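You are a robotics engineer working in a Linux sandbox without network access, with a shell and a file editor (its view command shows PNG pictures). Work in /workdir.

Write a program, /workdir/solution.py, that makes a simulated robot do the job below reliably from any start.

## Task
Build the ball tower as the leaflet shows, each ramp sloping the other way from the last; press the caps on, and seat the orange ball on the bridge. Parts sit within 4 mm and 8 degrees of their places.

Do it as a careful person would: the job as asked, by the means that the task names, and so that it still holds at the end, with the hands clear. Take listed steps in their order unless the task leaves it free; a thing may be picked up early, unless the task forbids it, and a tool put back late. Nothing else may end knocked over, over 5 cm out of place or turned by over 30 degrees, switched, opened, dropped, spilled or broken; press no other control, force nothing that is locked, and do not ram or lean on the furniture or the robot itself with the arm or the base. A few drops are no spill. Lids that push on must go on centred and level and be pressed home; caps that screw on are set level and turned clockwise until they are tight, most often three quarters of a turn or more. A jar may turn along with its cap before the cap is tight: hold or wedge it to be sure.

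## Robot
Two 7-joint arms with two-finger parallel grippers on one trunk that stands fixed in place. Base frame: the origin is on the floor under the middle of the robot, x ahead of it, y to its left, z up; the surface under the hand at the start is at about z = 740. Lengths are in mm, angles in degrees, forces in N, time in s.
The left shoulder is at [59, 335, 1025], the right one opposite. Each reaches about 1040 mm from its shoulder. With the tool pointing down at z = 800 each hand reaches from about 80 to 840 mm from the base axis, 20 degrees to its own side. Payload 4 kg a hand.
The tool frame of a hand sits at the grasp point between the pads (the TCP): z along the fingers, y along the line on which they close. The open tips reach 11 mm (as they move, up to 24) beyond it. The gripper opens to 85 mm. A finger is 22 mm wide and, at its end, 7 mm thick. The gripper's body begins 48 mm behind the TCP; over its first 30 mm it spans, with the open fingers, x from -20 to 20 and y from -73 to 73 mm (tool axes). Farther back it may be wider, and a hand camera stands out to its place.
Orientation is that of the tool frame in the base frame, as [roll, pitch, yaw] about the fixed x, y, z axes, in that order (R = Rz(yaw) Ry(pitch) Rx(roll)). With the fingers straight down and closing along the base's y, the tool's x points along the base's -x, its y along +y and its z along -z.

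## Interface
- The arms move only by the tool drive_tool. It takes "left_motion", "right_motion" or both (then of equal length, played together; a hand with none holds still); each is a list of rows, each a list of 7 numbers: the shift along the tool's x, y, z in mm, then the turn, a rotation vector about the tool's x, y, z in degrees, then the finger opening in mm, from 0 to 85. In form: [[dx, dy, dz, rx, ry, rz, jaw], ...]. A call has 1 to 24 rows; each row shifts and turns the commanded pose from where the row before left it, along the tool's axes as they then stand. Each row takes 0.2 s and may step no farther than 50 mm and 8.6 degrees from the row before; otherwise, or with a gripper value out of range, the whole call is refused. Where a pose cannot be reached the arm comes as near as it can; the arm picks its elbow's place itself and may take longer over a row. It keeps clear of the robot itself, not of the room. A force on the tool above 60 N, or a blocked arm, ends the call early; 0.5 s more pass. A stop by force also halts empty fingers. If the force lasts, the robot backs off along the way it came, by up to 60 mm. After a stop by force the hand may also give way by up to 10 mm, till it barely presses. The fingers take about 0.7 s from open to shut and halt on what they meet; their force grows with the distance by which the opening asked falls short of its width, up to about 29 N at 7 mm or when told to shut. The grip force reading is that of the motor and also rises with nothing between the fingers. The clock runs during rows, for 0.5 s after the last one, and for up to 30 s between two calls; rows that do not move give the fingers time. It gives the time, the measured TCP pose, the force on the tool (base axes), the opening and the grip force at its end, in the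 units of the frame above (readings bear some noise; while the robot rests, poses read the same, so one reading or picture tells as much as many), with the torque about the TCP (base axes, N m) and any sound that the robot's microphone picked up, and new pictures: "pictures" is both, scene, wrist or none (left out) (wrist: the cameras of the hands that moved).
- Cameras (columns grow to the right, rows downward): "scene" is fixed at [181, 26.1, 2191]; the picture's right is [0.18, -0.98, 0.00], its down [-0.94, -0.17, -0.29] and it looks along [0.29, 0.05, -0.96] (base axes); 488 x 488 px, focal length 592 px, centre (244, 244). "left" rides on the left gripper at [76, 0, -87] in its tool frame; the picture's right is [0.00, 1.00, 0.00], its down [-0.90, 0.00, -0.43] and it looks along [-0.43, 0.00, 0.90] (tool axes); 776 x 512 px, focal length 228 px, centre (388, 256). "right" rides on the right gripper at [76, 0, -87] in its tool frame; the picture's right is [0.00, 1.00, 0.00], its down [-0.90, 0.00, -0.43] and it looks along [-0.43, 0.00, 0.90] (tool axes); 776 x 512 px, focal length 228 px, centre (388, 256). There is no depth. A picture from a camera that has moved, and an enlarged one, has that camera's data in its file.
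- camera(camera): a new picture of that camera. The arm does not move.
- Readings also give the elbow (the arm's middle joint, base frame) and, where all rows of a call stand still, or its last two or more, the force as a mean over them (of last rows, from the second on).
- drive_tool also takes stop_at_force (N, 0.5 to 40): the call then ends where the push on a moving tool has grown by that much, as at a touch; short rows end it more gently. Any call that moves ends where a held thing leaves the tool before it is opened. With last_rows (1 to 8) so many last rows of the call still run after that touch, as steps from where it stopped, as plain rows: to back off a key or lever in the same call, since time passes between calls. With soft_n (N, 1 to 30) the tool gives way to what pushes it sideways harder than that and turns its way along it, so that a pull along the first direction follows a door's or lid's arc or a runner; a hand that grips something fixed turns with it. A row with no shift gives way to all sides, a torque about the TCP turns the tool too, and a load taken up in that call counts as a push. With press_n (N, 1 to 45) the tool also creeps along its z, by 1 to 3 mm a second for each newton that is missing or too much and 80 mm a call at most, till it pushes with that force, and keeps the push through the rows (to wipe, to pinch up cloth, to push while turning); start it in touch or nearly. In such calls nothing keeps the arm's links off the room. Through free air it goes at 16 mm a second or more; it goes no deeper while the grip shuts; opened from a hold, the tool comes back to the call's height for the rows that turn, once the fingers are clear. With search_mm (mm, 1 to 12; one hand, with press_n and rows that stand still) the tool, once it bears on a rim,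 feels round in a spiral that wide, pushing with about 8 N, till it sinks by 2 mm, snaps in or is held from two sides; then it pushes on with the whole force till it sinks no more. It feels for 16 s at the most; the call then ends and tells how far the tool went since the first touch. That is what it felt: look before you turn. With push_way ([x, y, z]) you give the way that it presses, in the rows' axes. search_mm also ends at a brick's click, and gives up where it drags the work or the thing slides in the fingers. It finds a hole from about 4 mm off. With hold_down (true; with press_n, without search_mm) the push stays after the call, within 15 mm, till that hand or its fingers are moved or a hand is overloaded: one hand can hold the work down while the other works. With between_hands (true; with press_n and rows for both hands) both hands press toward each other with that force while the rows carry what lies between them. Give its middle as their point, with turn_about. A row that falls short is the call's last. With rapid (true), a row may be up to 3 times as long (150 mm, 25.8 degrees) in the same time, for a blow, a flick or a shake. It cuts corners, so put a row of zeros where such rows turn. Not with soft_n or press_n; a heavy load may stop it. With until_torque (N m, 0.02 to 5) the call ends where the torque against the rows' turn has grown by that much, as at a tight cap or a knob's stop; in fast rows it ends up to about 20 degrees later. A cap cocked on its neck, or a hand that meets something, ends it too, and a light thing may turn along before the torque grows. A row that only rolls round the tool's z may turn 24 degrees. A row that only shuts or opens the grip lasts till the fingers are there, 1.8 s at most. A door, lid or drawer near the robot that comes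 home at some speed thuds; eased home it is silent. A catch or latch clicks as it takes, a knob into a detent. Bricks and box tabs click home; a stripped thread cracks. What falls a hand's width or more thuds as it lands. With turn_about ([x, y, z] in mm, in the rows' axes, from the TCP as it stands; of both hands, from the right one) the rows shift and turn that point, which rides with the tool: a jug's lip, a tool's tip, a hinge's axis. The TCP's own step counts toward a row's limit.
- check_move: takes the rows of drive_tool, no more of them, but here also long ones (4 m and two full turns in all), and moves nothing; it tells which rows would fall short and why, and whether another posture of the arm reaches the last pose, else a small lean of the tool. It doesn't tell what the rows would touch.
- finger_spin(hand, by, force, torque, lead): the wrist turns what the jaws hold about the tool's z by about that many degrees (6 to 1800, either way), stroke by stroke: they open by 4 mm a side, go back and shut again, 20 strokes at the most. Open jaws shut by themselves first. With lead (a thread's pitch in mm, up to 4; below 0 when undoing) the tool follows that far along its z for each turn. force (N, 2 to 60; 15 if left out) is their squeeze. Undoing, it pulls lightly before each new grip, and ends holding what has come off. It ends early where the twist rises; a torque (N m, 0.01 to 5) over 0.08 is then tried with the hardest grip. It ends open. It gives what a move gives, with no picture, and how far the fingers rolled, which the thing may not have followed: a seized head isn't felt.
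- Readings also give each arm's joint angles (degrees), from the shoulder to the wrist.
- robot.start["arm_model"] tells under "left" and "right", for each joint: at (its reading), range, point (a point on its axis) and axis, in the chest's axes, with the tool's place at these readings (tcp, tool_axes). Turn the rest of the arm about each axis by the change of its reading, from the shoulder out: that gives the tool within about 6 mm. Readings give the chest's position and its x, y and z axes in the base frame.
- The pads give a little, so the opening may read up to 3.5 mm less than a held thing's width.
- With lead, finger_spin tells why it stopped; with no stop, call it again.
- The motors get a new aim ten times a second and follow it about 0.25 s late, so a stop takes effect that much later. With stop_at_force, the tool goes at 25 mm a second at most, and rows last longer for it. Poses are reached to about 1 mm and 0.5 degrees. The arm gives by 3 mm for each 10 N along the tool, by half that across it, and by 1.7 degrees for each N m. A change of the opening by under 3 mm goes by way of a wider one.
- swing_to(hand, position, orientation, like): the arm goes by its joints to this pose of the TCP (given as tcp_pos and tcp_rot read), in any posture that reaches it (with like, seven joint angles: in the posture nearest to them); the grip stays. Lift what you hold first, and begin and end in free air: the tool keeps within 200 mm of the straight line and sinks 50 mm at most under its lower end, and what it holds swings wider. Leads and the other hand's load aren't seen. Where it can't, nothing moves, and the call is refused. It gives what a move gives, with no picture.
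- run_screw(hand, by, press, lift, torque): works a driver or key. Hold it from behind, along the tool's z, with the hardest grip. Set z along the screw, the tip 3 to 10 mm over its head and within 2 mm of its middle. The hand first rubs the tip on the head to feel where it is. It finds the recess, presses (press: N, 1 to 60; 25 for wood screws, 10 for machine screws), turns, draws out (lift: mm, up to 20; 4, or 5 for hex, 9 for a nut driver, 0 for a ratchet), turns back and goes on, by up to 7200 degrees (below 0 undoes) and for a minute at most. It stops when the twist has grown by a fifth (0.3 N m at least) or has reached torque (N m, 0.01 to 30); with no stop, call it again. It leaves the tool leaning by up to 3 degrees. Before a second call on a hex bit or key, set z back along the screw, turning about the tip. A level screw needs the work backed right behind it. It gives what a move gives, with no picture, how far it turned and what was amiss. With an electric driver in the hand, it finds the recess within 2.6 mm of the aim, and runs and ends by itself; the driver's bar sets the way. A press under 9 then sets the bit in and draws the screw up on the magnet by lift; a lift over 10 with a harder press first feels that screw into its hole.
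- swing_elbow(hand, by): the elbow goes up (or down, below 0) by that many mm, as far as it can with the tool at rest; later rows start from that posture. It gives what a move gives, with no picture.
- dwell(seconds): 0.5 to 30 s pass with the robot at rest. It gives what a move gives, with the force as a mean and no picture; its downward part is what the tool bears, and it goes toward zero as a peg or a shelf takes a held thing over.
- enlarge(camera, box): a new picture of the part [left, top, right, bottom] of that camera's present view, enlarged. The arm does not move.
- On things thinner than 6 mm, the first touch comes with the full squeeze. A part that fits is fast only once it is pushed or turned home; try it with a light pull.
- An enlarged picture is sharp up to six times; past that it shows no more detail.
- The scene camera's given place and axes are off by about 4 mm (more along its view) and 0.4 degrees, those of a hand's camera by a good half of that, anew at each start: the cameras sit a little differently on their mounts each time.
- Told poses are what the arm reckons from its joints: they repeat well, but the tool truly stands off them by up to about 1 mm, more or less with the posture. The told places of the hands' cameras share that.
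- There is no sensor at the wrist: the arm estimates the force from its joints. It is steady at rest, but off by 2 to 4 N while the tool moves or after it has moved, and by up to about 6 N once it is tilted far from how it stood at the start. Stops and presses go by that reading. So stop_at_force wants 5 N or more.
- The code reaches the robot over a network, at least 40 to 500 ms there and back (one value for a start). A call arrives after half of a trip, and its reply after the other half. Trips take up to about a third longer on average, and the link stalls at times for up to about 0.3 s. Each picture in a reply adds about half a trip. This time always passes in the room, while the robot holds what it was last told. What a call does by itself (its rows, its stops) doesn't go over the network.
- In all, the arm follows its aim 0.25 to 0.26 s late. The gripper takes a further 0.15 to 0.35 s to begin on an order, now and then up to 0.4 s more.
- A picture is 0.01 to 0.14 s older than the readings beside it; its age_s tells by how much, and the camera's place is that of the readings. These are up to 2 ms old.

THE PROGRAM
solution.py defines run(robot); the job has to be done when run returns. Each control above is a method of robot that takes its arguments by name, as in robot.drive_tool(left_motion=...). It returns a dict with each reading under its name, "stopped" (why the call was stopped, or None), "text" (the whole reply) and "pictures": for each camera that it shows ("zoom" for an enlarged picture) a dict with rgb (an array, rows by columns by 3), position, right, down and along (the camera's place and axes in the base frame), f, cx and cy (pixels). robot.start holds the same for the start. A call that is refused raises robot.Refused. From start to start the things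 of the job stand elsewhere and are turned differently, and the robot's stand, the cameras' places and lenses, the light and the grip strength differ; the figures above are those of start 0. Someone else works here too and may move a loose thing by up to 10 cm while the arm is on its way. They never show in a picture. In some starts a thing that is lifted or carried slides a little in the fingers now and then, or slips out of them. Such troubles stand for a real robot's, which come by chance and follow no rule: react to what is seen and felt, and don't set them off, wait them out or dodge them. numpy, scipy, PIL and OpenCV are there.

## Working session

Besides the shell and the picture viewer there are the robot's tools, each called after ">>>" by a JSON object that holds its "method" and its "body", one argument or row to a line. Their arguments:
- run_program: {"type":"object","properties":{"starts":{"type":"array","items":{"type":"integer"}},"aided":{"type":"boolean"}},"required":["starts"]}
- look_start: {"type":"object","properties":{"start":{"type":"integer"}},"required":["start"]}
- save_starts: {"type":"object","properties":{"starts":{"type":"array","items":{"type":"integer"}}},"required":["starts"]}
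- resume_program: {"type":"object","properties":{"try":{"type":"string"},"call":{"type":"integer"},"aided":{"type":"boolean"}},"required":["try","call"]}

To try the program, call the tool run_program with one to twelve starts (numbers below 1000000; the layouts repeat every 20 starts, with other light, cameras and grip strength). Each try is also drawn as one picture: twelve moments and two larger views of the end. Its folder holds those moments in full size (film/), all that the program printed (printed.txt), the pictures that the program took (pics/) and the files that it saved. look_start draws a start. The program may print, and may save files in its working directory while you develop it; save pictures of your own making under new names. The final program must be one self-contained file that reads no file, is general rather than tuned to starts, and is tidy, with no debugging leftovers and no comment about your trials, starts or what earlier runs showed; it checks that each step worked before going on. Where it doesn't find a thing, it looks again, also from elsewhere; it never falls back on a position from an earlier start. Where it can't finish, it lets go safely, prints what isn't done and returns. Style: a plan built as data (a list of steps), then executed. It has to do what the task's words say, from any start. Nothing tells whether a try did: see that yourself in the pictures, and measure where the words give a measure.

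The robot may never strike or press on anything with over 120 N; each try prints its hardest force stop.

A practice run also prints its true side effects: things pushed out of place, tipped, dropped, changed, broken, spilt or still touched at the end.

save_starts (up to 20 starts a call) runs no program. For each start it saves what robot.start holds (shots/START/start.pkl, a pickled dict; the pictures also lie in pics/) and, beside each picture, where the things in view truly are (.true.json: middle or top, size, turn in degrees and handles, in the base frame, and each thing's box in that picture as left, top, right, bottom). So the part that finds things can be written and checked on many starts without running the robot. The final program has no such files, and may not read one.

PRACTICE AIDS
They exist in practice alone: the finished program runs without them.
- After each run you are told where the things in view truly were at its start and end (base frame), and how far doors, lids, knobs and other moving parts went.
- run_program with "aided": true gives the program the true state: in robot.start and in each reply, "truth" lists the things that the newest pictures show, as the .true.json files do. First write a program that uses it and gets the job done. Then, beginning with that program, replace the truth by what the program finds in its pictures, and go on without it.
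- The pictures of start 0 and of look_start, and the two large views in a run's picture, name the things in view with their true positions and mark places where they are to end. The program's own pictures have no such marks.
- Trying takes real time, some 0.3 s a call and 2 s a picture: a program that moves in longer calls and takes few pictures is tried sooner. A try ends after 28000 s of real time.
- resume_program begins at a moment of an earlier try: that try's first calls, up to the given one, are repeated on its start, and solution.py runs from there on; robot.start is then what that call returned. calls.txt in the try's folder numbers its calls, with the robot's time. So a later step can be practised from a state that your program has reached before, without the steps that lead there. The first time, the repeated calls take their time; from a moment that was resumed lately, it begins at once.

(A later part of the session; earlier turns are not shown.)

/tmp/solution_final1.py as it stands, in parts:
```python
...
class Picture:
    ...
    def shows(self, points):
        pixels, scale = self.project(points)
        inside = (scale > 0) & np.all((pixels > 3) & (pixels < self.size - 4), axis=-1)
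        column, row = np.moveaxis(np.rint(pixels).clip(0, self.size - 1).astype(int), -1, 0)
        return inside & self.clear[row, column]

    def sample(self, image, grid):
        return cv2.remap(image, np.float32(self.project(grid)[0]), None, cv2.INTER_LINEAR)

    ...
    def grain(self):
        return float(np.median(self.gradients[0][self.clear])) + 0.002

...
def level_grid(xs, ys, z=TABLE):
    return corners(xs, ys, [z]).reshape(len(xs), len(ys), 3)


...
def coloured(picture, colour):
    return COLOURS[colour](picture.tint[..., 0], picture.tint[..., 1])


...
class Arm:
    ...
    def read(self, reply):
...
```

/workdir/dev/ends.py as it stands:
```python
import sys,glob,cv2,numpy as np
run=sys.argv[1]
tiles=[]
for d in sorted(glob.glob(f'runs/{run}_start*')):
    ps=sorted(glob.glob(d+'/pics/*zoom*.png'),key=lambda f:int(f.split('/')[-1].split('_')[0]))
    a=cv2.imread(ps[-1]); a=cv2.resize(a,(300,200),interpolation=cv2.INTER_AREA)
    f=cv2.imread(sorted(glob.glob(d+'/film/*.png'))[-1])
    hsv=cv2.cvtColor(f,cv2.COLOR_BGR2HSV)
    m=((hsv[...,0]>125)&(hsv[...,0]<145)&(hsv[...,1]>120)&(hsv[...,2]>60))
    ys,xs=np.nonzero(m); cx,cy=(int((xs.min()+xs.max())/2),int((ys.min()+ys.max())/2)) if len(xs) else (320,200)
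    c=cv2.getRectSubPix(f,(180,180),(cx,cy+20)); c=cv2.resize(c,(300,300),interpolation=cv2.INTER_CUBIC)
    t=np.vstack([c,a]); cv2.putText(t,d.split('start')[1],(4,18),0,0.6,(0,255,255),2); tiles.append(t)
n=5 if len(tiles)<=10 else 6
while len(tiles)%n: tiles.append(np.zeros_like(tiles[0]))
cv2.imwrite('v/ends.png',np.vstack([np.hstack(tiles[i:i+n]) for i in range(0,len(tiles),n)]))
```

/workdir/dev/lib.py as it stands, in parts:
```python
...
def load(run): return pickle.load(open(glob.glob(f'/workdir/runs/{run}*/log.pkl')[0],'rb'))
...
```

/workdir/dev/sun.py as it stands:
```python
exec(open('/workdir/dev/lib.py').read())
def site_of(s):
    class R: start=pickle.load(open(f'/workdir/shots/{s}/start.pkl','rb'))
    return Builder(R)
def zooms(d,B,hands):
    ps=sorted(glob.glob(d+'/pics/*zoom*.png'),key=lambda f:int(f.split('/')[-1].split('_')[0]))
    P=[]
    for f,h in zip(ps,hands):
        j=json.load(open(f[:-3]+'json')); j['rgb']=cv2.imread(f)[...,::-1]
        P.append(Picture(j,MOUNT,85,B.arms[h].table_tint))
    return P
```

>>> {"method": "save_starts", "body": {
  "starts": [340,341,342,343,344,345,346,347,348,349,350,351,352,353,354,355,356,357,358,359]
}}

```text
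shots/340: start.pkl, pics/000_scene.true.json, pics/000_right.true.json, pics/000_left.true.json
shots/341: start.pkl, pics/000_scene.true.json, pics/000_right.true.json, pics/000_left.true.json
shots/342: start.pkl, pics/000_scene.true.json, pics/000_right.true.json, pics/000_left.true.json
shots/343: start.pkl, pics/000_scene.true.json, pics/000_right.true.json, pics/000_left.true.json
shots/344: start.pkl, pics/000_scene.true.json, pics/000_right.true.json, pics/000_left.true.json
shots/345: start.pkl, pics/000_scene.true.json, pics/000_right.true.json, pics/000_left.true.json
shots/346: start.pkl, pics/000_scene.true.json, pics/000_right.true.json, pics/000_left.true.json
shots/347: start.pkl, pics/000_scene.true.json, pics/000_right.true.json, pics/000_left.true.json
shots/348: start.pkl, pics/000_scene.true.json, pics/000_right.true.json, pics/000_left.true.json
shots/349: start.pkl, pics/000_scene.true.json, pics/000_right.true.json, pics/000_left.true.json
shots/350: start.pkl, pics/000_scene.true.json, pics/000_right.true.json, pics/000_left.true.json
shots/351: start.pkl, pics/000_scene.true.json, pics/000_right.true.json, pics/000_left.true.json
shots/352: start.pkl, pics/000_scene.true.json, pics/000_right.true.json, pics/000_left.true.json
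shots/353: start.pkl, pics/000_scene.true.json, pics/000_right.true.json, pics/000_left.true.json
shots/354: start.pkl, pics/000_scene.true.json, pics/000_right.true.json, pics/000_left.true.json
shots/355: start.pkl, pics/000_scene.true.json, pics/000_right.true.json, pics/000_left.true.json
shots/356: start.pkl, pics/000_scene.true.json, pics/000_right.true.json, pics/000_left.true.json
shots/357: start.pkl, pics/000_scene.true.json, pics/000_right.true.json, pics/000_left.true.json
shots/358: start.pkl, pics/000_scene.true.json, pics/000_right.true.json, pics/000_left.true.json
shots/359: start.pkl, pics/000_scene.true.json, pics/000_right.true.json, pics/000_left.true.json
```

>>> {"method": "save_starts", "body": {
  "starts": [360,361,362,363,364,365,366,367,368,369,370,371,372,373,374,375,376,377,378,379]
}}

```text
shots/360: start.pkl, pics/000_scene.true.json, pics/000_right.true.json, pics/000_left.true.json
shots/361: start.pkl, pics/000_scene.true.json, pics/000_right.true.json, pics/000_left.true.json
shots/362: start.pkl, pics/000_scene.true.json, pics/000_right.true.json, pics/000_left.true.json
shots/363: start.pkl, pics/000_scene.true.json, pics/000_right.true.json, pics/000_left.true.json
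shots/364: start.pkl, pics/000_scene.true.json, pics/000_right.true.json, pics/000_left.true.json
shots/365: start.pkl, pics/000_scene.true.json, pics/000_right.true.json, pics/000_left.true.json
shots/366: start.pkl, pics/000_scene.true.json, pics/000_right.true.json, pics/000_left.true.json
shots/367: start.pkl, pics/000_scene.true.json, pics/000_right.true.json, pics/000_left.true.json
shots/368: start.pkl, pics/000_scene.true.json, pics/000_right.true.json, pics/000_left.true.json
shots/369: start.pkl, pics/000_scene.true.json, pics/000_right.true.json, pics/000_left.true.json
shots/370: start.pkl, pics/000_scene.true.json, pics/000_right.true.json, pics/000_left.true.json
shots/371: start.pkl, pics/000_scene.true.json, pics/000_right.true.json, pics/000_left.true.json
shots/372: start.pkl, pics/000_scene.true.json, pics/000_right.true.json, pics/000_left.true.json
shots/373: start.pkl, pics/000_scene.true.json, pics/000_right.true.json, pics/000_left.true.json
shots/374: start.pkl, pics/000_scene.true.json, pics/000_right.true.json, pics/000_left.true.json
shots/375: start.pkl, pics/000_scene.true.json, pics/000_right.true.json, pics/000_left.true.json
shots/376: start.pkl, pics/000_scene.true.json, pics/000_right.true.json, pics/000_left.true.json
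shots/377: start.pkl, pics/000_scene.true.json, pics/000_right.true.json, pics/000_left.true.json
shots/378: start.pkl, pics/000_scene.true.json, pics/000_right.true.json, pics/000_left.true.json
shots/379: start.pkl, pics/000_scene.true.json, pics/000_right.true.json, pics/000_left.true.json
```

>>> {"method": "save_starts", "body": {
  "starts": [380,381,382,383,384,385,386,387,388,389,390,391,392,393,394,395,396,397,398,399]
}}

```text
shots/380: start.pkl, pics/000_scene.true.json, pics/000_right.true.json, pics/000_left.true.json
shots/381: start.pkl, pics/000_scene.true.json, pics/000_right.true.json, pics/000_left.true.json
shots/382: start.pkl, pics/000_scene.true.json, pics/000_right.true.json, pics/000_left.true.json
shots/383: start.pkl, pics/000_scene.true.json, pics/000_right.true.json, pics/000_left.true.json
shots/384: start.pkl, pics/000_scene.true.json, pics/000_right.true.json, pics/000_left.true.json
shots/385: start.pkl, pics/000_scene.true.json, pics/000_right.true.json, pics/000_left.true.json
shots/386: start.pkl, pics/000_scene.true.json, pics/000_right.true.json, pics/000_left.true.json
shots/387: start.pkl, pics/000_scene.true.json, pics/000_right.true.json, pics/000_left.true.json
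shots/388: start.pkl, pics/000_scene.true.json, pics/000_right.true.json, pics/000_left.true.json
shots/389: start.pkl, pics/000_scene.true.json, pics/000_right.true.json, pics/000_left.true.json
shots/390: start.pkl, pics/000_scene.true.json, pics/000_right.true.json, pics/000_left.true.json
shots/391: start.pkl, pics/000_scene.true.json, pics/000_right.true.json, pics/000_left.true.json
shots/392: start.pkl, pics/000_scene.true.json, pics/000_right.true.json, pics/000_left.true.json
shots/393: start.pkl, pics/000_scene.true.json, pics/000_right.true.json, pics/000_left.true.json
shots/394: start.pkl, pics/000_scene.true.json, pics/000_right.true.json, pics/000_left.true.json
shots/395: start.pkl, pics/000_scene.true.json, pics/000_right.true.json, pics/000_left.true.json
shots/396: start.pkl, pics/000_scene.true.json, pics/000_right.true.json, pics/000_left.true.json
shots/397: start.pkl, pics/000_scene.true.json, pics/000_right.true.json, pics/000_left.true.json
shots/398: start.pkl, pics/000_scene.true.json, pics/000_right.true.json, pics/000_left.true.json
shots/399: start.pkl, pics/000_scene.true.json, pics/000_right.true.json, pics/000_left.true.json
```

```bash
cd /workdir && cat > dev/light.py <<'E'
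exec(open('/workdir/dev/sun.py').read())
import os
rows=[]
for s in sorted(map(int,os.listdir('/workdir/shots'))):
    B=site_of(s); r=dict(s=s,room=(B.room.far,B.room.right,B.room.left))
    clip=[];dark=[];spread=[];bclip=[];tt=[];grain=[]
    T=json.load(open(f'/workdir/shots/{s}/pics/000_left.true.json'))
    T=T if isinstance(T,list) else T.get('things',T)
    base=[t for t in T if 'base' in t['name']]
    for a in B.arms:
        p=a.first_picture; g=level_grid(np.arange(300,900,6),np.arange(B.room.right+30,B.room.left-30,6)); ok=p.shows(g)
        rgb=p.sample(p.rgb,g)[ok].astype(float); t=p.sample(p.tint,g)[ok]
        clip.append((rgb[:,1]>246).mean()); dark.append(np.percentile(rgb[:,1],10)); tab=(t[:,0]<0.13)&(abs(t[:,1])<0.2)
        spread.append(np.r_[np.percentile(t[tab],2,axis=0),np.percentile(t[tab],90,axis=0)]); tt.append(a.table_tint); grain.append(p.grain)
        if base:
            m=base[0].get('middle'); gb=np.r_[m[:2],760]+level_grid(np.arange(-50,50,5),np.arange(-50,50,5),0); ok=p.shows(gb)
            if ok.any(): bclip.append(1-p.sample(np.float32(coloured(p,'wood')),gb)[ok].mean())
    r.update(clip=max(clip),dark=min(dark),spread=np.array(spread),bmiss=max(bclip+[0]),tt=np.array(tt),grain=max(grain)); rows.append(r)
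pickle.dump(rows,open('/workdir/dev/light.pkl','wb'))
def top(name,f,n=10): print(name,[(r['s'],round(float(f(r)),3)) for r in sorted(rows,key=lambda r:-f(r))[:n]])
top('clip',lambda r:r['clip'],14); top('bmiss',lambda r:r['bmiss'],14); top('dark',lambda r:-r['dark']); top('grain',lambda r:r['grain'])
top('red lo',lambda r:-r['spread'][:,0].min(),6); top('blue lo',lambda r:-r['spread'][:,1].min(),6); top('red hi',lambda r:r['spread'][:,2].max(),6); top('blue hi',lambda r:r['spread'][:,3].max(),6)
top('tt red hi',lambda r:r['tt'][:,0].max(),4); top('tt red lo',lambda r:-r['tt'][:,0].min(),4); top('tt blue hi',lambda r:r['tt'][:,1].max(),4); top('tt blue lo',lambda r:-r['tt'][:,1].min(),4)
for k in range(20):
    R=[r for r in rows if r['s']%20==k]; A=np.array([r['room'] for r in R]); med=np.median(A,0)
    for r,a in zip(R,A):
        if np.abs(a-med).max()>25: print('room',r['s'],a,med)
E
python3 dev/light.py
```

```text
Traceback (most recent call last):
  File "/workdir/dev/light.py", line 16, in <module>
    m=base[0].get('middle'); gb=np.r_[m[:2],760]+level_grid(np.arange(-50,50,5),np.arange(-50,50,5),0); ok=p.shows(gb)
                                      ~^^^^
TypeError: 'NoneType' object is not subscriptable
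```

```bash
cd /workdir && md5sum solution.py /tmp/solution_final1.py && wc -l src/* solution.py && cat src/50_find.py
```

```text
6ee6791ffda851108966842b2964c5ec  solution.py
6ee6791ffda851108966842b2964c5ec  /tmp/solution_final1.py
    92 src/10_math.py
   108 src/20_shape.py
   302 src/30_parts.py
   214 src/40_fit.py
   230 src/50_find.py
   202 src/60_arm.py
   134 src/70_plan.py
   180 src/75_grasp.py
    41 src/80_steps.py
   226 src/85_site.py
   314 src/90_build.py
  2017 solution.py
  4060 total
# ---------------------------------------------------------------- finding things on the table

def level_grid(xs, ys, z=TABLE):
    return corners(xs, ys, [z]).reshape(len(xs), len(ys), 3)


def table_tint(picture):
    """The colour of the table in a picture of the hand's start pose."""
    grid = level_grid(np.arange(330, 750, 8), np.arange(-350, 480, 8))
    tints = picture.sample(picture.tint, grid)[picture.shows(grid)]
    return np.median(tints[tints[:, 0] < np.percentile(tints[:, 0], 60)], axis=0)


def greyness(tint):
    """From 0 for the table and the wood on it to 1 for walls and paper."""
    return (np.minimum(tint[..., 0], tint[..., 1] + 0.1) / 0.1).clip(0, 1)


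def table_end(picture, grid):
    """The point at which the table ends along the second axis of a grid."""
    seen = picture.shows(grid)
    profile = ((picture.sample(greyness(picture.tint), grid) - 0.5) * seen).sum(0) / seen.sum(0).clip(1)
    return grid[0, np.argmin(np.cumsum(profile))]


def find_table(left_picture, right_picture):
    """The table's far x, right y and left y."""
    xs, ys = np.arange(260, 700, 8), np.arange(250, 1000, 4)
    left = table_end(left_picture, level_grid(xs, ys))[1]
    right = table_end(right_picture, level_grid(xs, -ys))[1]
    far = table_end(right_picture, level_grid(np.arange(700, 1200, 4), right + np.arange(30, 300, 8)).swapaxes(0, 1))[0]
    return far, right, left


CELL = 3.0
COLOURS = {
    "wood": lambda red, blue: (red > 0.13) & (blue < 0.2),
    "brown": lambda red, blue: (red > 0.37) & (red < 0.56) & (blue > -0.34) & (blue < -0.05),
    "paper": lambda red, blue: red > 0.07,
    "blue": lambda red, blue: (red < 0.05) & (blue > 0.22),
    "purple": lambda red, blue: (red > 0.15) & (blue > 0.33),
    "red": lambda red, blue: (red > 0.5) & (red + 2 * blue > 0.45) & (blue < 0.3),
    "yellow": lambda red, blue: (blue < -0.3) & (blue < -1.5 * red),
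    "orange": lambda red, blue: (red > 0.52) & (blue < -0.4),
}


def coloured(picture, colour):
    return COLOURS[colour](picture.tint[..., 0], picture.tint[..., 1])


def solids_of(parts):
    return [apply(part.pose, solid) for part in parts for solid in part.kind.shape.solids]


def plan_view(pictures, grid, colour, solids):
    """For each cell of a level grid, the share of the pictures that show a colour there, outside some solids."""
    votes = seen = 0
    for picture in pictures:
        unexplained = np.float32(~grown(picture.silhouette(solids), 2))
        weight = picture.shows(grid) * picture.sample(unexplained, grid)
        votes, seen = votes + weight * picture.sample(np.float32(coloured(picture, colour)), grid), seen + weight
    return votes / np.maximum(seen, 1)


@cache
def stencil(kind, yaw):
    """A filter that answers to a part's footprint and against the ground right around it."""
    part, half = Part(kind, turn("z", yaw)), int(kind.radius / CELL) + 6
    inside = np.zeros((2 * half + 1,) * 2, np.uint8)
    for solid in solids_of([part]):
        cells = (solid - part.middle)[:, 1::-1] / CELL + half
        cv2.fillConvexPoly(inside, cv2.convexHull(np.int32(np.rint(cells))), 1)
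    around = grown(inside > 0, 4) & (inside == 0)
    return np.float32(inside / inside.sum() - 0.7 * around / around.sum())


def guesses(view, grid, kind, count):
    """How like a kind of part a plan view looks, where, and at which turn, for the best few places."""
    best, yaws = np.full(view.shape, -1, np.float32), np.zeros(view.shape)
    for yaw in [0] if kind.round else range(-30, 31, 3) if kind is LEAFLET else range(0, 360, 3):
        score = cv2.filter2D(view, -1, stencil(kind, yaw), borderType=cv2.BORDER_REPLICATE)
        yaws[score > best] = yaw
        best = np.maximum(best, score)
    peaks = np.argwhere((best == ndimage.maximum_filter(best, 9)) & (best > 0.15))
    return [(best[cell], grid[cell], yaws[cell]) for cell in sorted(map(tuple, peaks), key=lambda cell: -best[cell])[:count]]


def refit(pictures, part, reach, others=()):
    """The part where the pictures show it, within some reach of where it is thought, and how well it matches."""
    twist = min(np.degrees(reach / part.kind.radius), 15)
    if lean_of(part.pose) < 0.5 and abs(part.pose[2, 3] - TABLE) < 2.5:
        spread = (reach, reach, 1, 0, 0, 0 if part.kind.round else twist)
    elif part.kind.round:
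        spread = (reach, reach, reach, 0, twist * (part.kind is not BALL), twist * part.fallen)
    else:
        spread = (reach, reach, reach, min(2 * reach, 20), twist, twist)
    (found,), score = fit(pictures, [part], spread, others, upright(*part.middle, part.heading))
    return found, score


def best_fit(pictures, parts, reach, others):
    return max((refit(pictures, part, reach, others) for part in parts), key=lambda result: result[1])


def flat_or_propped(pictures, part, score, others):
    """A wooden part that matches poorly as it lies flat may have one end up on something."""
    if score < 0.86 and part.kind.waist and not part.astray:
        slope = np.degrees(9 / part.kind.radius)
        sloping = [Part(part.kind, raised(part.pose, 9) @ turn("y", pitch)) for pitch in (-slope, slope)]
        propped, better = refit(pictures, best_fit(pictures, sloping, 8, others)[0], 3, others)
        trace('  propped?', part.kind.name, '%.2f %.2f %.1f %.1f' % (score, better, lean_of(propped.pose), propped.pose[2, 3]))
        if better > score + 0.04 and propped.pose[2, 3] > TABLE + 3 and abs(propped.pose[2, 0]) * part.kind.radius > 4.5:
            return propped, better
    return part, score


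def is_same(a, b):
    return a.kind is b.kind and norm(a.middle - b.middle) < 12


def overlap(a, b):
    """Whether two parts would share the same room."""
    def depth(one, other):
        points = np.vstack([other.skin, other.middle])
        return -Obstacles([(one.pose, box) for box in one.kind.bulk]).gaps(np.c_[points, np.zeros(len(points))]).min()

    return max(depth(a, b), depth(b, a)) > 4


def resting(kind, rotation, place, level=TABLE):
    """A part that is turned so, with its middle over a place and its lowest point on a level."""
    part = Part(kind, rotation)
    return Part(kind, shift(*place[:2] - part.middle[:2], level - apply(rotation, kind.shape.vertices)[:, 2].min()) @ rotation)


def find(pictures, ground, kind, count, known, least):
    """Up to so many parts of a kind that stand upright on the table among the known ones, surest first."""
    grid = ground + UP * (0 if kind is LEAFLET else kind.middle[2])
    found, chosen = [], []
    for likeness, place, yaw in guesses(plan_view(pictures, grid, kind.colour, solids_of(known)), grid, kind, count + 3):
        if sum(rank > 0.9 + 0.5 * likeness for rank, _ in found) >= count:
            break
        part, score = best_fit(pictures, [resting(kind, turn("z", yaw + twin), place) for twin in kind.twins], 7, known)
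        if score > least - 0.1:
            part, score = flat_or_propped(pictures, part, score, known)
        trace('  find', kind.name, part.pose[:2, 3], round(yaw_of(part.pose)), 'like %.2f match %.2f' % (likeness, score))
        if score > least:
            found.append((score + 0.5 * likeness, part))
    for _, part in sorted(found, key=lambda entry: -entry[0]):
        if len(chosen) < count and not any(overlap(part, other) for other in chosen + known):
            chosen.append(part)
    return chosen


def hints(pictures, ground, kind, known):
    """Places and turns at which a part of a kind may have come to lie, on the table or on the tower, best first."""
    base = next(part for part in known if part.kind is BASE)
    near = norm(ground - base.middle) < 150 + kind.radius
    over_base = ground[near.any(1)][:, near.any(0)]
    top = max(part.skin[:, 2].max() for part in known if part.kind is not LEAFLET) - TABLE
    if kind.round:
        alike = solids_of(part for part in known if part.kind in (kind, LEAFLET, RING))
        searches = [(ground + 11 * UP, kind.colour, alike)]
        searches += [(over_base + z * UP, kind.colour, alike) for z in np.arange(31, top + 15, 10)]
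    else:
        sides = [corners(xs, ys, (0, 20)) for end in (-1, 1)
                 for xs, ys in (((-145, 145), [77 * end]), ([145 * end], (-77, 77)))]
        but_base_top = solids_of(part for part in known if part is not base)
        but_base_top += [apply(base.pose, solid) for solid in sides + BASE.shape.solids[1:]]
        searches = [(ground + 15 * UP, "wood", solids_of(known))]
        searches += [(over_base + z * UP, "brown", but_base_top) for z in np.arange(35, top + 25, 15)]
    found = []
    for grid, colour, solids in searches:
        view = np.pad(plan_view(pictures, grid, colour, solids)[4:-4, 4:-4], 4)
        found += guesses(view, grid, kind, 3)
    chosen = []
    for likeness, place, yaw in sorted(found, key=lambda guess: -guess[0]):
        if likeness > 0.25 and all(norm((place - other)[:2]) > max(25, kind.radius / 2) for other, _ in chosen):
            trace('  hint', kind.name, place, yaw, '%.2f' % likeness)
            chosen.append((place, yaw))
    return chosen


def agreement(pictures, part, others):
    """The share and the length of a part's edges that pictures show, if their cameras may each stand a little off."""
    views = outlines(pictures, [part], others)
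    hits = sum(len(view.points) * fit([view.picture], [part], (1.2, 1.2, 1.2, 0, 0, 0), others)[1] for view in views)
    return hits / max(sum(len(view.points) for view in views), 60), hits * part.kind.shape.spacing


def is_possible(part, known):
    """Whether a part is clear of the table and of the known parts."""
    points = apply(part.pose, np.vstack([part.kind.shape.points, part.kind.shape.vertices]))
    depths = [other.kind.shape.depth(apply(inverse(other.pose), points)) for other in known
              if norm(other.middle - part.middle) < other.kind.radius + part.kind.radius]
    return max([TABLE - points[:, 2].min(), *depths]) < 4.5


def recognise(pictures, kind, place, yaw, known):
    """A part near a place that may lie any way round, and how well it matches."""
    def at(rotation, middle):
        return Part(kind, shift(*middle - apply(rotation, kind.middle)) @ rotation)

    def ranked(parts, reach):
        results = [refit(pictures, part, reach, known) for part in parts]
        return [part for part, _ in sorted(results, key=lambda result: -result[1] - is_possible(result[0], known))]

    if kind is BALL:
        turns = [pose()]
    elif kind.round:
        leans = (90, 130, 165) if kind is CAP else (60, 90, 120)
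        turns = [pose()] + [turn("z", way) @ turn("y", lean) for lean in leans for way in range(0, 360, 30)]
    else:
        slope = np.degrees(10 / kind.radius)
        turns = [turn("z", yaw + twin) @ turn("y", pitch) @ turn("x", roll)
                 for twin in kind.twins for pitch in (-slope, 1, slope) for roll in range(0, 360, 45)]
    rough = ranked([at(rotation, place) for rotation in turns], 12)[:4]
    best, first = rough[0], pose(rotation=rough[0].pose[:3, :3])
    if kind.round:
        rough += [at(pose(), best.middle)] + [at(first @ turn("x", 180), best.middle)] * (kind is not BALL)
    else:
        rough += [at(first @ turn(axis, 180), best.middle) for axis in "xyz"]
        rough += [Part(kind, part.pose @ shift(x)) for part in rough[:2] for x in (-44, -22, 22, 44)]
    fine = [part for part in ranked(ranked(rough, 12), 4) if is_possible(part, known)]
    scored = [(part, *agreement(pictures, part, known)) for part in fine]
    for r in scored: trace('     cand', r[0].middle, round(lean_of(r[0].pose)), '%.2f %.0f' % r[1:])
    return max(scored, key=lambda result: result[1] ** 2 * result[2], default=(best, 0.0))[:2]
```

```bash
cd /workdir && cat dev/light.py && cat dev/sun.py && cat /tmp/t.py && cat src/40_fit.py
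```

```text
exec(open('/workdir/dev/sun.py').read())
import os
rows=[]
for s in sorted(map(int,os.listdir('/workdir/shots'))):
    B=site_of(s); r=dict(s=s,room=(B.room.far,B.room.right,B.room.left))
    clip=[];dark=[];spread=[];bclip=[];tt=[];grain=[]
    T=json.load(open(f'/workdir/shots/{s}/pics/000_left.true.json'))
    T=T if isinstance(T,list) else T.get('things',T)
    base=[t for t in T if 'base' in t['name']]
    for a in B.arms:
        p=a.first_picture; g=level_grid(np.arange(300,900,6),np.arange(B.room.right+30,B.room.left-30,6)); ok=p.shows(g)
        rgb=p.sample(p.rgb,g)[ok].astype(float); t=p.sample(p.tint,g)[ok]
        clip.append((rgb[:,1]>246).mean()); dark.append(np.percentile(rgb[:,1],10)); tab=(t[:,0]<0.13)&(abs(t[:,1])<0.2)
        spread.append(np.r_[np.percentile(t[tab],2,axis=0),np.percentile(t[tab],90,axis=0)]); tt.append(a.table_tint); grain.append(p.grain)
        if base:
            m=base[0].get('middle'); gb=np.r_[m[:2],760]+level_grid(np.arange(-50,50,5),np.arange(-50,50,5),0); ok=p.shows(gb)
            if ok.any(): bclip.append(1-p.sample(np.float32(coloured(p,'wood')),gb)[ok].mean())
    r.update(clip=max(clip),dark=min(dark),spread=np.array(spread),bmiss=max(bclip+[0]),tt=np.array(tt),grain=max(grain)); rows.append(r)
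pickle.dump(rows,open('/workdir/dev/light.pkl','wb'))
def top(name,f,n=10): print(name,[(r['s'],round(float(f(r)),3)) for r in sorted(rows,key=lambda r:-f(r))[:n]])
top('clip',lambda r:r['clip'],14); top('bmiss',lambda r:r['bmiss'],14); top('dark',lambda r:-r['dark']); top('grain',lambda r:r['grain'])
top('red lo',lambda r:-r['spread'][:,0].min(),6); top('blue lo',lambda r:-r['spread'][:,1].min(),6); top('red hi',lambda r:r['spread'][:,2].max(),6); top('blue hi',lambda r:r['spread'][:,3].max(),6)
top('tt red hi',lambda r:r['tt'][:,0].max(),4); top('tt red lo',lambda r:-r['tt'][:,0].min(),4); top('tt blue hi',lambda r:r['tt'][:,1].max(),4); top('tt blue lo',lambda r:-r['tt'][:,1].min(),4)
for k in range(20):
    R=[r for r in rows if r['s']%20==k]; A=np.array([r['room'] for r in R]); med=np.median(A,0)
    for r,a in zip(R,A):
        if np.abs(a-med).max()>25: print('room',r['s'],a,med)
exec(open('/workdir/dev/lib.py').read())
def site_of(s):
    class R: start=pickle.load(open(f'/workdir/shots/{s}/start.pkl','rb'))
    return Builder(R)
def zooms(d,B,hands):
    ps=sorted(glob.glob(d+'/pics/*zoom*.png'),key=lambda f:int(f.split('/')[-1].split('_')[0]))
    P=[]
    for f,h in zip(ps,hands):
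        j=json.load(open(f[:-3]+'json')); j['rgb']=cv2.imread(f)[...,::-1]
        P.append(Picture(j,MOUNT,85,B.arms[h].table_tint))
    return P
exec(open('/workdir/dev/sun.py').read())
B=site_of(123464); P=zooms('/workdir/runs/030_start123464',B,[0,0,0,1,1,1])
print([a.table_tint for a in B.arms],B.room.far,B.room.right,B.room.left)
for p in P[1:3]+P[4:]:
    for name,pt in dict(base1=(520,60,760),base2=(530,200,760),base3=(590,100,760),sun=(330,250,740),sun2=(450,40,740),shade=(700,330,740)).items():
        if p.shows(np.array([pt],float))[0]:
            u,v=np.rint(p.project(np.array(pt,float))[0]).astype(int); print(name,p.rgb[v,u],p.tint[v,u])
    print()
T=[]
for p in P:
    m=p.rgb.copy(); m[coloured(p,'wood')]=(255,0,255); T.append(cv2.resize(m,(516,340))[...,::-1])
cv2.imwrite('/workdir/v/b.png',np.vstack([np.hstack(T[:3]),np.hstack(T[3:])]))
# ---------------------------------------------------------------- pictures and edge fitting

WHOLE_VIEW, WIDE_VIEW = (172, 8, 604, 293), (150, 8, 626, 322)
DIRECTIONS = 12


class Picture:
    """One picture of a hand camera, with the gripper masked out.

    Its tint is the logarithm of red and of blue over green, less that of the table.
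    """

    def __init__(self, data, mount, opening, table_tint=(0, 0)):
        axes = Rotation.from_matrix(np.transpose([data["right"], data["down"], data["along"]])).as_matrix()
        self.tool = pose(data["position"], axes) @ inverse(MOUNT)
        self.camera = self.tool @ mount
        self.focal, self.centre = data["f"], np.array([data["cx"], data["cy"]]) - 0.5
        self.rgb = np.asarray(data["rgb"])[..., :3]
        self.size = np.array(self.rgb.shape[1::-1])
        self.logs = np.log(cv2.GaussianBlur(self.rgb.astype(np.float32), (0, 0), 0.8) + 8)
        self.tint = self.logs[..., [0, 2]] - self.logs[..., [1]] - np.float32(table_tint)
        fingers = self.silhouette([apply(self.tool, solid) for solid in finger_solids(opening)])
        self.clear = ~grown(fingers, self.focal / 130)

    def project(self, points):
        """The pixels of points, and the pixels per mm there (0 behind the camera)."""
        local = apply(inverse(self.camera), points)
        scale = self.focal / local[..., 2].clip(5)
        return self.centre + local[..., :2] * scale[..., None], scale * (local[..., 2] > 5)

    def shows(self, points):
        pixels, scale = self.project(points)
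        inside = (scale > 0) & np.all((pixels > 3) & (pixels < self.size - 4), axis=-1)
        column, row = np.moveaxis(np.rint(pixels).clip(0, self.size - 1).astype(int), -1, 0)
        return inside & self.clear[row, column]

    def sample(self, image, grid):
        return cv2.remap(image, np.float32(self.project(grid)[0]), None, cv2.INTER_LINEAR)

    def silhouette(self, solids):
        mask = np.zeros(self.rgb.shape[:2], np.uint8)
        for solid in solids:
            cv2.fillConvexPoly(mask, cv2.convexHull(np.int32(self.project(solid)[0].clip(-3e4, 3e4))), 1)
        return mask > 0

    @cached_property
    def channels(self):
        """Brightness and colour, weighted so that a change of colour counts for more than a shadow."""
        brightness = self.logs.mean(2, keepdims=True)
        return np.dstack([brightness, 1.3 * (self.logs - brightness)])

    @cached_property
    def gradients(self):
        """The strength and the direction of the change at each pixel."""
        dx, dy = (cv2.Sobel(self.channels, cv2.CV_32F, *order, scale=1 / 8) for order in ((1, 0), (0, 1)))
        xx, yy, xy = ((a * b).sum(2) for a, b in ((dx, dx), (dy, dy), (dx, dy)))
        return np.sqrt((xx + yy + np.hypot(xx - yy, 2 * xy)) / 2), np.arctan2(2 * xy, xx - yy) / 2

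    @cached_property
    def grain(self):
        return float(np.median(self.gradients[0][self.clear])) + 0.002

    @cached_property
    def edge_distance(self):
        """For each direction, how far each pixel is from an edge that runs that way."""
        strength, angle = self.gradients
        rows, columns = np.indices(strength.shape, np.float32)
        ridge = strength > 2.5 * self.grain
        for sign in (-1, 1):
            ridge &= strength >= cv2.remap(strength, columns + sign * np.cos(angle), rows + sign * np.sin(angle),
                                           cv2.INTER_LINEAR)
        maps = []
        for direction in np.arange(DIRECTIONS) * np.pi / DIRECTIONS:
            edges = ridge & (np.abs(np.sin(angle - direction)) < 0.3)
            maps.append(cv2.distanceTransform(np.uint8(~edges), cv2.DIST_L2, 3).clip(max=60) * 4)
        return np.uint8(maps)


def grown(mask, pixels):
    return cv2.distanceTransform(np.uint8(~mask), cv2.DIST_L2, 3) <= pixels


class Outline:
    """The edges of some parts as one picture should show them."""

    def __init__(self, picture, parts, others):
        self.picture = picture
        eye = picture.camera[:3, 3]
        points, tangents = [], []
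        for part in parts:
            along, way = part.kind.shape.edges(apply(inverse(part.pose), eye))
            points.append(apply(part.pose, along))
            tangents.append(way @ part.pose[:3, :3].T)
        points, tangents = np.vstack(points), np.vstack(tangents)
        seen = picture.shows(points)
        for part in [*parts, *others]:
            rays = points - eye
            behind = seen & (norm(np.cross(rays, part.middle - eye)) < part.kind.radius * norm(rays))
            back = inverse(part.pose)
            seen[behind] = ~part.kind.shape.hides(apply(back, points[behind]), apply(back, eye))
        self.points = points[seen]
        self.pixels, self.scale = picture.project(self.points)
        along = picture.project(self.points + 0.1 * tangents[seen])[0] - self.pixels
        self.along = along / norm(along).clip(1e-9)[:, None]
        self.normals = self.along[:, ::-1] * (1, -1)
        self.directions = np.rint(np.arctan2(*self.normals.T[::-1]) * DIRECTIONS / np.pi).astype(int) % DIRECTIONS

    def rates(self, frame):
        """How the pixels move as the parts are shifted and turned along each axis of a frame."""
        back = inverse(frame)
        return np.stack([self.picture.project(apply(frame @ nudge(0.01 * unit) @ back, self.points))[0] - self.pixels
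                         for unit in np.eye(6)]) / 0.01

    def gaps(self, pixels):
        """How many pixels each point is from an edge of its own direction."""
        places = np.rint(pixels).clip(0, self.picture.size - 1).astype(int)
        return self.picture.edge_distance[self.directions, places[..., 1], places[..., 0]] / 4

    def offsets(self, reach):
        """How many pixels along its normal each point's edge lies, and how far that can be trusted."""
        steps = np.arange(-reach - 1, reach + 1.1, 0.5)
        lines = self.pixels[:, None] + steps[:, None] * self.normals[:, None]
        profiles = sum(cv2.remap(self.picture.channels, np.float32(lines + aside * self.along[:, None]), None,
                                 cv2.INTER_LINEAR, borderMode=cv2.BORDER_REPLICATE) for aside in range(-2, 3)) / 5
        strength = norm(profiles[:, 2:] - profiles[:, :-2])
        before, here, after = strength[:, :-2], strength[:, 1:-1], strength[:, 2:]
        trust = (here / self.picture.grain - 1.2).clip(0, 5) / 5 * ((here >= before) & (here > after))
        best = np.arange(len(here)), (trust * np.exp(-(steps[2:-2] / reach) ** 2)).argmax(1)
        bend = (before - 2 * here + after)[best].clip(max=-1e-9)
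        return steps[2:-2][best[1]] + (0.25 * (before - after)[best] / bend).clip(-0.5, 0.5), trust[best]


def outlines(pictures, parts, others):
    return [outline for outline in (Outline(picture, parts, others) for picture in pictures) if len(outline.points) > 9]


def match(pictures, parts, others=()):
    """The share of the parts' edges that the pictures show where they should be."""
    hits = [view.gaps(view.pixels) < (0.4 * view.scale).clip(1.5) for view in outlines(pictures, parts, others)]
    return sum(map(np.sum, hits)) / max(sum(map(len, hits)), 25)


def search(views, frame, spread):
    """The shift and turn, within a spread, that lays outlines best on their pictures' edges."""
    random = np.random.default_rng(0)
    rates = [view.rates(frame) for view in views]
    reach = max(np.sqrt(np.mean((rate * spread[:, None, None]) ** 2) * 12) for rate in rates)
    steps, scatter = random.uniform(-1, 1, (1500, 6)) * spread, spread / 6
    steps[0] = 0
    for tolerance in np.geomspace(max(reach / 5, 2.0), 1.5, 5):
        hits = [1 / (1 + (view.gaps(view.pixels + np.tensordot(steps, rate, 1)) / tolerance) ** 2)
                for view, rate in zip(views, rates)]
        scores = np.hstack(hits).mean(1) - 0.01 * norm(steps / spread.clip(1e-6)) ** 2
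        best = steps[np.argsort(-scores)[:20]]
        steps = np.vstack([best, np.repeat(best, 25, 0) + random.normal(size=(500, 6)) * scatter])
        scatter = scatter / 2
    return best[0]


def robust_step(rates, offsets, trust, spread, so_far):
    """A least-squares step that ignores stray edges and keeps to about the spread."""
    step = np.zeros(len(spread))
    for tolerance in (2.0, 1.4, 1.0, 0.8, 0.7, 0.7):
        weights = trust / (1 + ((offsets - rates @ step) / tolerance) ** 2) ** 2 / 1.5 ** 2
        stiffness = (2 / spread.clip(1e-3)) ** 2
        step = np.linalg.solve(rates.T * weights @ rates + np.diag(stiffness),
                               rates.T * weights @ offsets - stiffness * so_far)
    return step


def fit(pictures, parts, spread, others=(), frame=None):
    """Copies of the parts, moved as one to where the pictures show them, and how well they match.

    The spread tells how far they may be off along and about the axes of the frame.
    """
    frame = parts[0].pose if frame is None else frame
    spread, total = np.array(spread, float), np.zeros(6)

    def moved():
        return [Part(part.kind, frame @ nudge(total) @ inverse(frame) @ part.pose) for part in parts]

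    for reach in (None, 3, 2, 2):
        views = outlines(pictures, moved(), others)
        if not views:
            return moved(), 0.0
        if reach is None:
            total = search(views, frame, spread)
            continue
        rates = np.hstack([(view.rates(frame @ nudge(total)) * view.normals).sum(2) for view in views]).T
        offsets, trust = np.hstack([view.offsets(reach) for view in views])
        total = total + robust_step(rates, offsets, trust, spread, total)
    return moved(), match(pictures, moved(), others)


def calibrated(pictures, base):
    """The camera's true place on the hand and the base's pose, from pictures of the base taken from several sides."""
    spread = np.array([4, 4, 4, 0.5, 0.5, 0.5, 10, 10, 0.6, 0, 0, 3] + [0.4, 0.4, 0.2] * len(pictures))
    seen = [fit([picture], [base], (7, 7, 4, 0.3, 0.3, 1.5))[0] for picture in pictures]
    views = [Outline(picture, parts, ()) for picture, parts in zip(pictures, seen)]
    found = [view.offsets(2) for view in views]

    def misfit(guess):
        errors = []
        for view, parts, (offsets, trust), wobble in zip(views, seen, found, guess[12:].reshape(-1, 3)):
            view.picture.camera = shift(*wobble) @ view.picture.tool @ MOUNT @ nudge(guess[:6])
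            points = apply(base.pose @ nudge(guess[6:12]) @ inverse(parts[0].pose), view.points)
            moved = ((view.picture.project(points)[0] - view.pixels) * view.normals).sum(1)
            errors.append((moved - offsets) * np.sqrt(trust))
        return np.concatenate(errors + [2 * guess / spread.clip(1e-3)])

    result = least_squares(misfit, np.zeros(len(spread)), loss="soft_l1", x_scale=spread.clip(1e-3))
    return MOUNT @ nudge(result.x[:6]), base.pose @ nudge(result.x[6:12])
```

```bash
cd /workdir && sed -i "s/m=base\[0\].get('middle');/m=base[0].get('middle') or base[0].get('top');/" dev/light.py && time python3 dev/light.py
```

```text
Traceback (most recent call last):
  File "/workdir/dev/light.py", line 16, in <module>
    m=base[0].get('middle') or base[0].get('top'); gb=np.r_[m[:2],760]+level_grid(np.arange(-50,50,5),np.arange(-50,50,5),0); ok=p.shows(gb)
                                                            ~^^^^
TypeError: 'NoneType' object is not subscriptable

real	0m0.759s
user	0m0.835s
sys	0m0.086s
```

```bash
cd /workdir && python3 dev/ends.py 030 && cat src/85_site.py
```

```text
# ---------------------------------------------------------------- the site

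VIEW_LINES = (580, 580, 470, 660, 380, 530)  # the x from which the table is looked over, after each setback


class Site:
    """What lies where, and how the arms get about in it and look at it."""

    def __init__(self, robot):
        self.arms = [Arm(robot, hand) for hand in HANDS]
        self.room = Room(*find_table(*(arm.first_picture for arm in self.arms)))
        self.calibrated = False
        self.base = None
        self.loose = []
        self.done = []

    def standing(self, steps):
        return [Part(step.kind, self.base.pose @ step.seat) for step in steps]

    def things(self, but=None):
        return [part for part in self.standing(self.done) + self.loose if part is not but]

    def to_do(self):
        return [step for step in PLAN if step not in self.done]

    def missing(self, kind):
        return KIT[kind] - sum(part.kind is kind for part in self.things())

    def other(self, arm):
        return self.arms[arm is self.arms[0]]

    def home(self, arm):
        return aimed((465, min(self.room.left - 125, 510) if arm.side > 0 else -510, 1110), 0)

    def is_home(self, arm):
        return norm(step_of(inverse(arm.aim) @ self.home(arm))) < 5

    def obstacles(self, arm, parts):
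        """What an arm has to keep clear of while the other one is at home."""
        other = self.other(arm)
        return self.room.obstacles(parts, np.vstack(arm_balls(self.home(other), other.elbow_up(self.home(other)))))

    def travel(self, arm, goal, load=None):
        """Takes a hand to a pose by a clear way."""
        other = self.other(arm)
        obstacles = self.room.obstacles(self.things(), np.vstack(arm_balls(other.tool, other.links(other.joints))))
        for room in (18, 8, 2):
            found = route(arm, arm.aim, arm.joints, goal, obstacles, arm.width if load else arm.jaw, load, room)
            if found:
                return arm.move(found[0])
        raise Trouble(f"the {arm.hand} arm finds no clear way")

    def unwind(self, arm):
        """Lifts a hand over everything that stands on the table and swings it into an easy posture."""
        top = max([TABLE + 100] + [part.skin[:, 2].max() for part in self.things()])
        self.travel(arm, pulled_in(arm, raised(arm.aim, max(top + 110 - arm.aim[2, 3], 0))))
        with suppress(Trouble):
            self.travel(arm, drawn_back(arm, arm.aim))
        arm.swing(aimed((450, 300 * arm.side, 1140), 0))

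    def park(self, arm):
        if self.is_home(arm):
            return
        try:
            self.travel(arm, self.home(arm))
        except Trouble:
            self.unwind(arm)
            self.travel(arm, self.home(arm))
        if arm.is_wound_up:
            arm.swing(self.home(arm))
        arm.raise_elbow()

    def pictures_from(self, arm, poses, box=WHOLE_VIEW, points=None):
        """Pictures from those of the poses that the arm can get to, each raised until the hand has room."""
        self.park(self.other(arm))
        arm.jaw, pictures = 85.0, []
        obstacles = self.obstacles(arm, self.things())
        for tool in poses:
            heights = (pulled_in(arm, raised(tool, z)) for z in np.arange(0, 1160 - tool[2, 3], 30))
            roomy = (at for at in heights if arm.elbow_up(at) is not None
                     and obstacles.gaps(*robot_balls(at, arm.elbow_up(at), arm.jaw)).min() > 18)
            try:
                self.travel(arm, next(roomy))
            except (Trouble, StopIteration):
                trace('skip view', tool[:3, 3])
                continue
            arm.raise_elbow()
            pictures.append(arm.look(box if points is None else arm.box_around(points, 20)))
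        return pictures

    def overview(self, arm, x):
        poses = [aimed((x, self.room.middle + arm.side * y, 1100), -90 * arm.side) for y in (426, 246, 56)]
        return self.pictures_from(arm, poses, WIDE_VIEW)

    def close_ups(self, place, radius):
        """Enlarged pictures of a place from three sides."""
        arm = min(self.arms, key=lambda arm: norm(place - arm.shoulder))
        heading = np.degrees(np.arctan2(*(place - arm.shoulder)[1::-1]))
        position = np.r_[place[:2], min(place[2] + 130 + radius, 1120)]
        poses = [aimed(position, heading + yaw) for yaw in (-90, 0, 90)]
        return self.pictures_from(arm, poses, points=place + circle(radius + 10, 8))

    def calibrate(self, arm):
        heading = np.degrees(np.arctan2(*(self.base.middle - arm.shoulder)[1::-1]))
        poses = [aimed(self.base.middle + 115 * UP, heading + arm.side * yaw, tilt) @ shift(-30)
                 for yaw, tilt in ((-110, 0), (-40, 20), (40, 20), (110, 0))]
        pictures = self.pictures_from(arm, poses)
        if len(pictures) < 2:
            raise Trouble(f"the {arm.hand} camera does not get to see the base")
        arm.mount, self.base.pose = calibrated(pictures, self.base)
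        trace('calib', arm.hand, len(pictures), step_of(inverse(MOUNT) @ arm.mount), self.base.pose[:3, 3], yaw_of(self.base.pose))

    def find_one(self, pictures, kind, known):
        found = find(pictures, self.room.ground, kind, 1, known, 0.4)
        if not found:
            raise Trouble(f"the {kind.name} is not to be seen")
        return found[0]

    def get_to_know(self, x):
        """Finds the leaflet and the base, calibrates the cameras on the base and then finds the parts."""
        views = {arm: self.overview(arm, x) for arm in self.arms}
        pictures = sum(views.values(), [])
        self.room.find_near_edge(pictures)
        self.room.leaflet = self.find_one(pictures, LEAFLET, [])
        self.base = self.find_one(pictures, BASE, [self.room.leaflet])
        self.done = PLAN[:1]
        for arm in self.arms[::-1]:
            self.calibrate(arm)
            for picture in views[arm]:
                picture.camera = picture.tool @ arm.mount
        self.room.leaflet = refit(pictures, self.room.leaflet, 8)[0]
        self.calibrated = True
        self.take_stock(pictures, KIT)

    def take_stock(self, pictures, kinds, doubts=()):
        """Finds the missing parts of some kinds: first those that stand on the table, then any others.

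        Doubts are parts as they were last seen, where only a close look will do.
        """
        for kind in filter(self.missing, kinds):
            found = find(pictures, self.room.ground, kind, self.missing(kind), self.things() + [self.room.leaflet], 0.68)
            self.loose += [part for part in found if not any(is_same(part, doubt) for doubt in doubts)]
        for kind in filter(self.missing, kinds):
            if kind is not RING:
                places = [(doubt.middle, doubt.heading) for doubt in doubts if doubt.kind is kind]
                places += hints(pictures, self.room.ground, kind, self.things() + [self.room.leaflet])[:self.missing(kind) + 2]
                self.track_down(kind, places)
        trace('stock', len(self.loose), len(self.done))

    def track_down(self, kind, places):
        """Looks closely at places where missing parts of a kind may lie, and takes the best matches."""
        seen = []
        for place, yaw in places:
            if sum(score > (0.75 if kind.round else 0.88) for _, score in seen) < self.missing(kind):
                close_ups = self.close_ups(place, kind.radius)
                known = self.things() + [part for part, score in seen if score > 0.75]
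                seen.append(recognise(close_ups, kind, place, yaw, known))
                for picture in close_ups: trace('  recognise', kind.name, seen[-1][0].middle, round(seen[-1][0].heading), round(lean_of(seen[-1][0].pose)), '%.2f' % seen[-1][1], picture=picture, parts=[seen[-1][0]])
                trace('  dump', dump=(close_ups, self, kind.name, place, yaw))
        for part, score in sorted(seen, key=lambda result: -result[1]):
            twice = any(is_same(part, other) for other in self.things())
            if score > (0.62 if kind.round else 0.82) and self.missing(kind) and not twice:
                self.loose.append(part)

    def is_in_place(self, pictures, step, least):
        part, = self.standing([step])
        others = self.standing(done for done in self.done if done is not step) + self.loose
        (seen,), score = fit(pictures, [part], (4, 4, 2, 1, 1, 2 * (not step.kind.round)), others)
        trace('audit', step.number, step.kind.name, '%.2f' % score, step_of(inverse(part.pose) @ seen.pose))
        return score > least and seen.distance_to(part) < 4.5

    def audit(self, pictures):
        """Takes a step as not done where its part is not seen in place and turns up elsewhere."""
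        for step in self.done[:0:-1]:
            if any(step in later.on for later in self.done) or self.is_in_place(pictures, step, 0.7):
                continue
            part, = self.standing([step])
            if not self.is_in_place(self.close_ups(part.middle, part.kind.radius), step, 0.6):
                done, missing = list(self.done), self.missing(step.kind)
                self.done.remove(step)
                self.take_stock(pictures, [step.kind], [part])
                if self.missing(step.kind) > missing:
                    self.done = done

    def find_base_anew(self, pictures):
        tower = self.standing(self.done)
        (seen,), score = fit(pictures, tower[:1], (6, 6, 0, 0, 0, 2), tower[1:])
        trace('audit base', seen.pose[:3, 3] - self.base.pose[:3, 3], '%.2f' % score)
        if score < 0.5:
            self.base = self.find_one(pictures, BASE, [self.room.leaflet])
        elif seen.distance_to(self.base) > 2:
            self.base = seen

    def note_seated(self):
        """Takes the steps as done whose parts turn out to sit on their seats."""
        for step, part in itertools.product(self.to_do(), list(self.loose)):
            ready = step not in self.done and not step.press and all(below in self.done for below in step.on)
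            if ready and part.kind is step.kind and not part.fallen and part.distance_to(*self.standing([step])) < 3:
                self.loose.remove(part)
                self.done.append(step)

    def look_again(self, x):
        for arm in self.arms:
            self.park(arm)
        pictures = sum((self.overview(arm, x) for arm in self.arms), [])
        trace('dump', dump=(pictures, self))
        self.find_base_anew(pictures)
        doubts, self.loose = [part for part in self.loose if part.astray or part.doubtful], []
        self.take_stock(pictures, KIT, doubts)
        self.audit(pictures)
        self.note_seated()
        for picture in pictures: trace('view', picture=picture, parts=self.things())

    def free_spots(self, kind):
        """Places on the table with room all round a part, those between the arms first."""
        crowd, tower = self.room.obstacles(self.things()), self.room.obstacles(self.standing(PLAN[3:]))
        places = corners(np.arange(310, 700, 35), np.arange(self.room.right + 100, self.room.left - 100, 35), [TABLE])
        for place in sorted(places, key=lambda place: norm(place[:2] - (430, self.room.middle / 2))):
            for yaw in (0,) if kind.round else (90, -90, 0, 180):
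                points = apply(upright(*place, yaw), kind.skin)
                balls = np.c_[points, np.full(len(points), 15)]
                if (points[:, 0].min() > self.room.ground[0, 0, 0] + 30 and crowd.gaps(balls)[1:].min() > 25
                        and tower.gaps(balls + (0, 0, 0, 60))[1:].min() > 20):
                    yield upright(*place, yaw)
```

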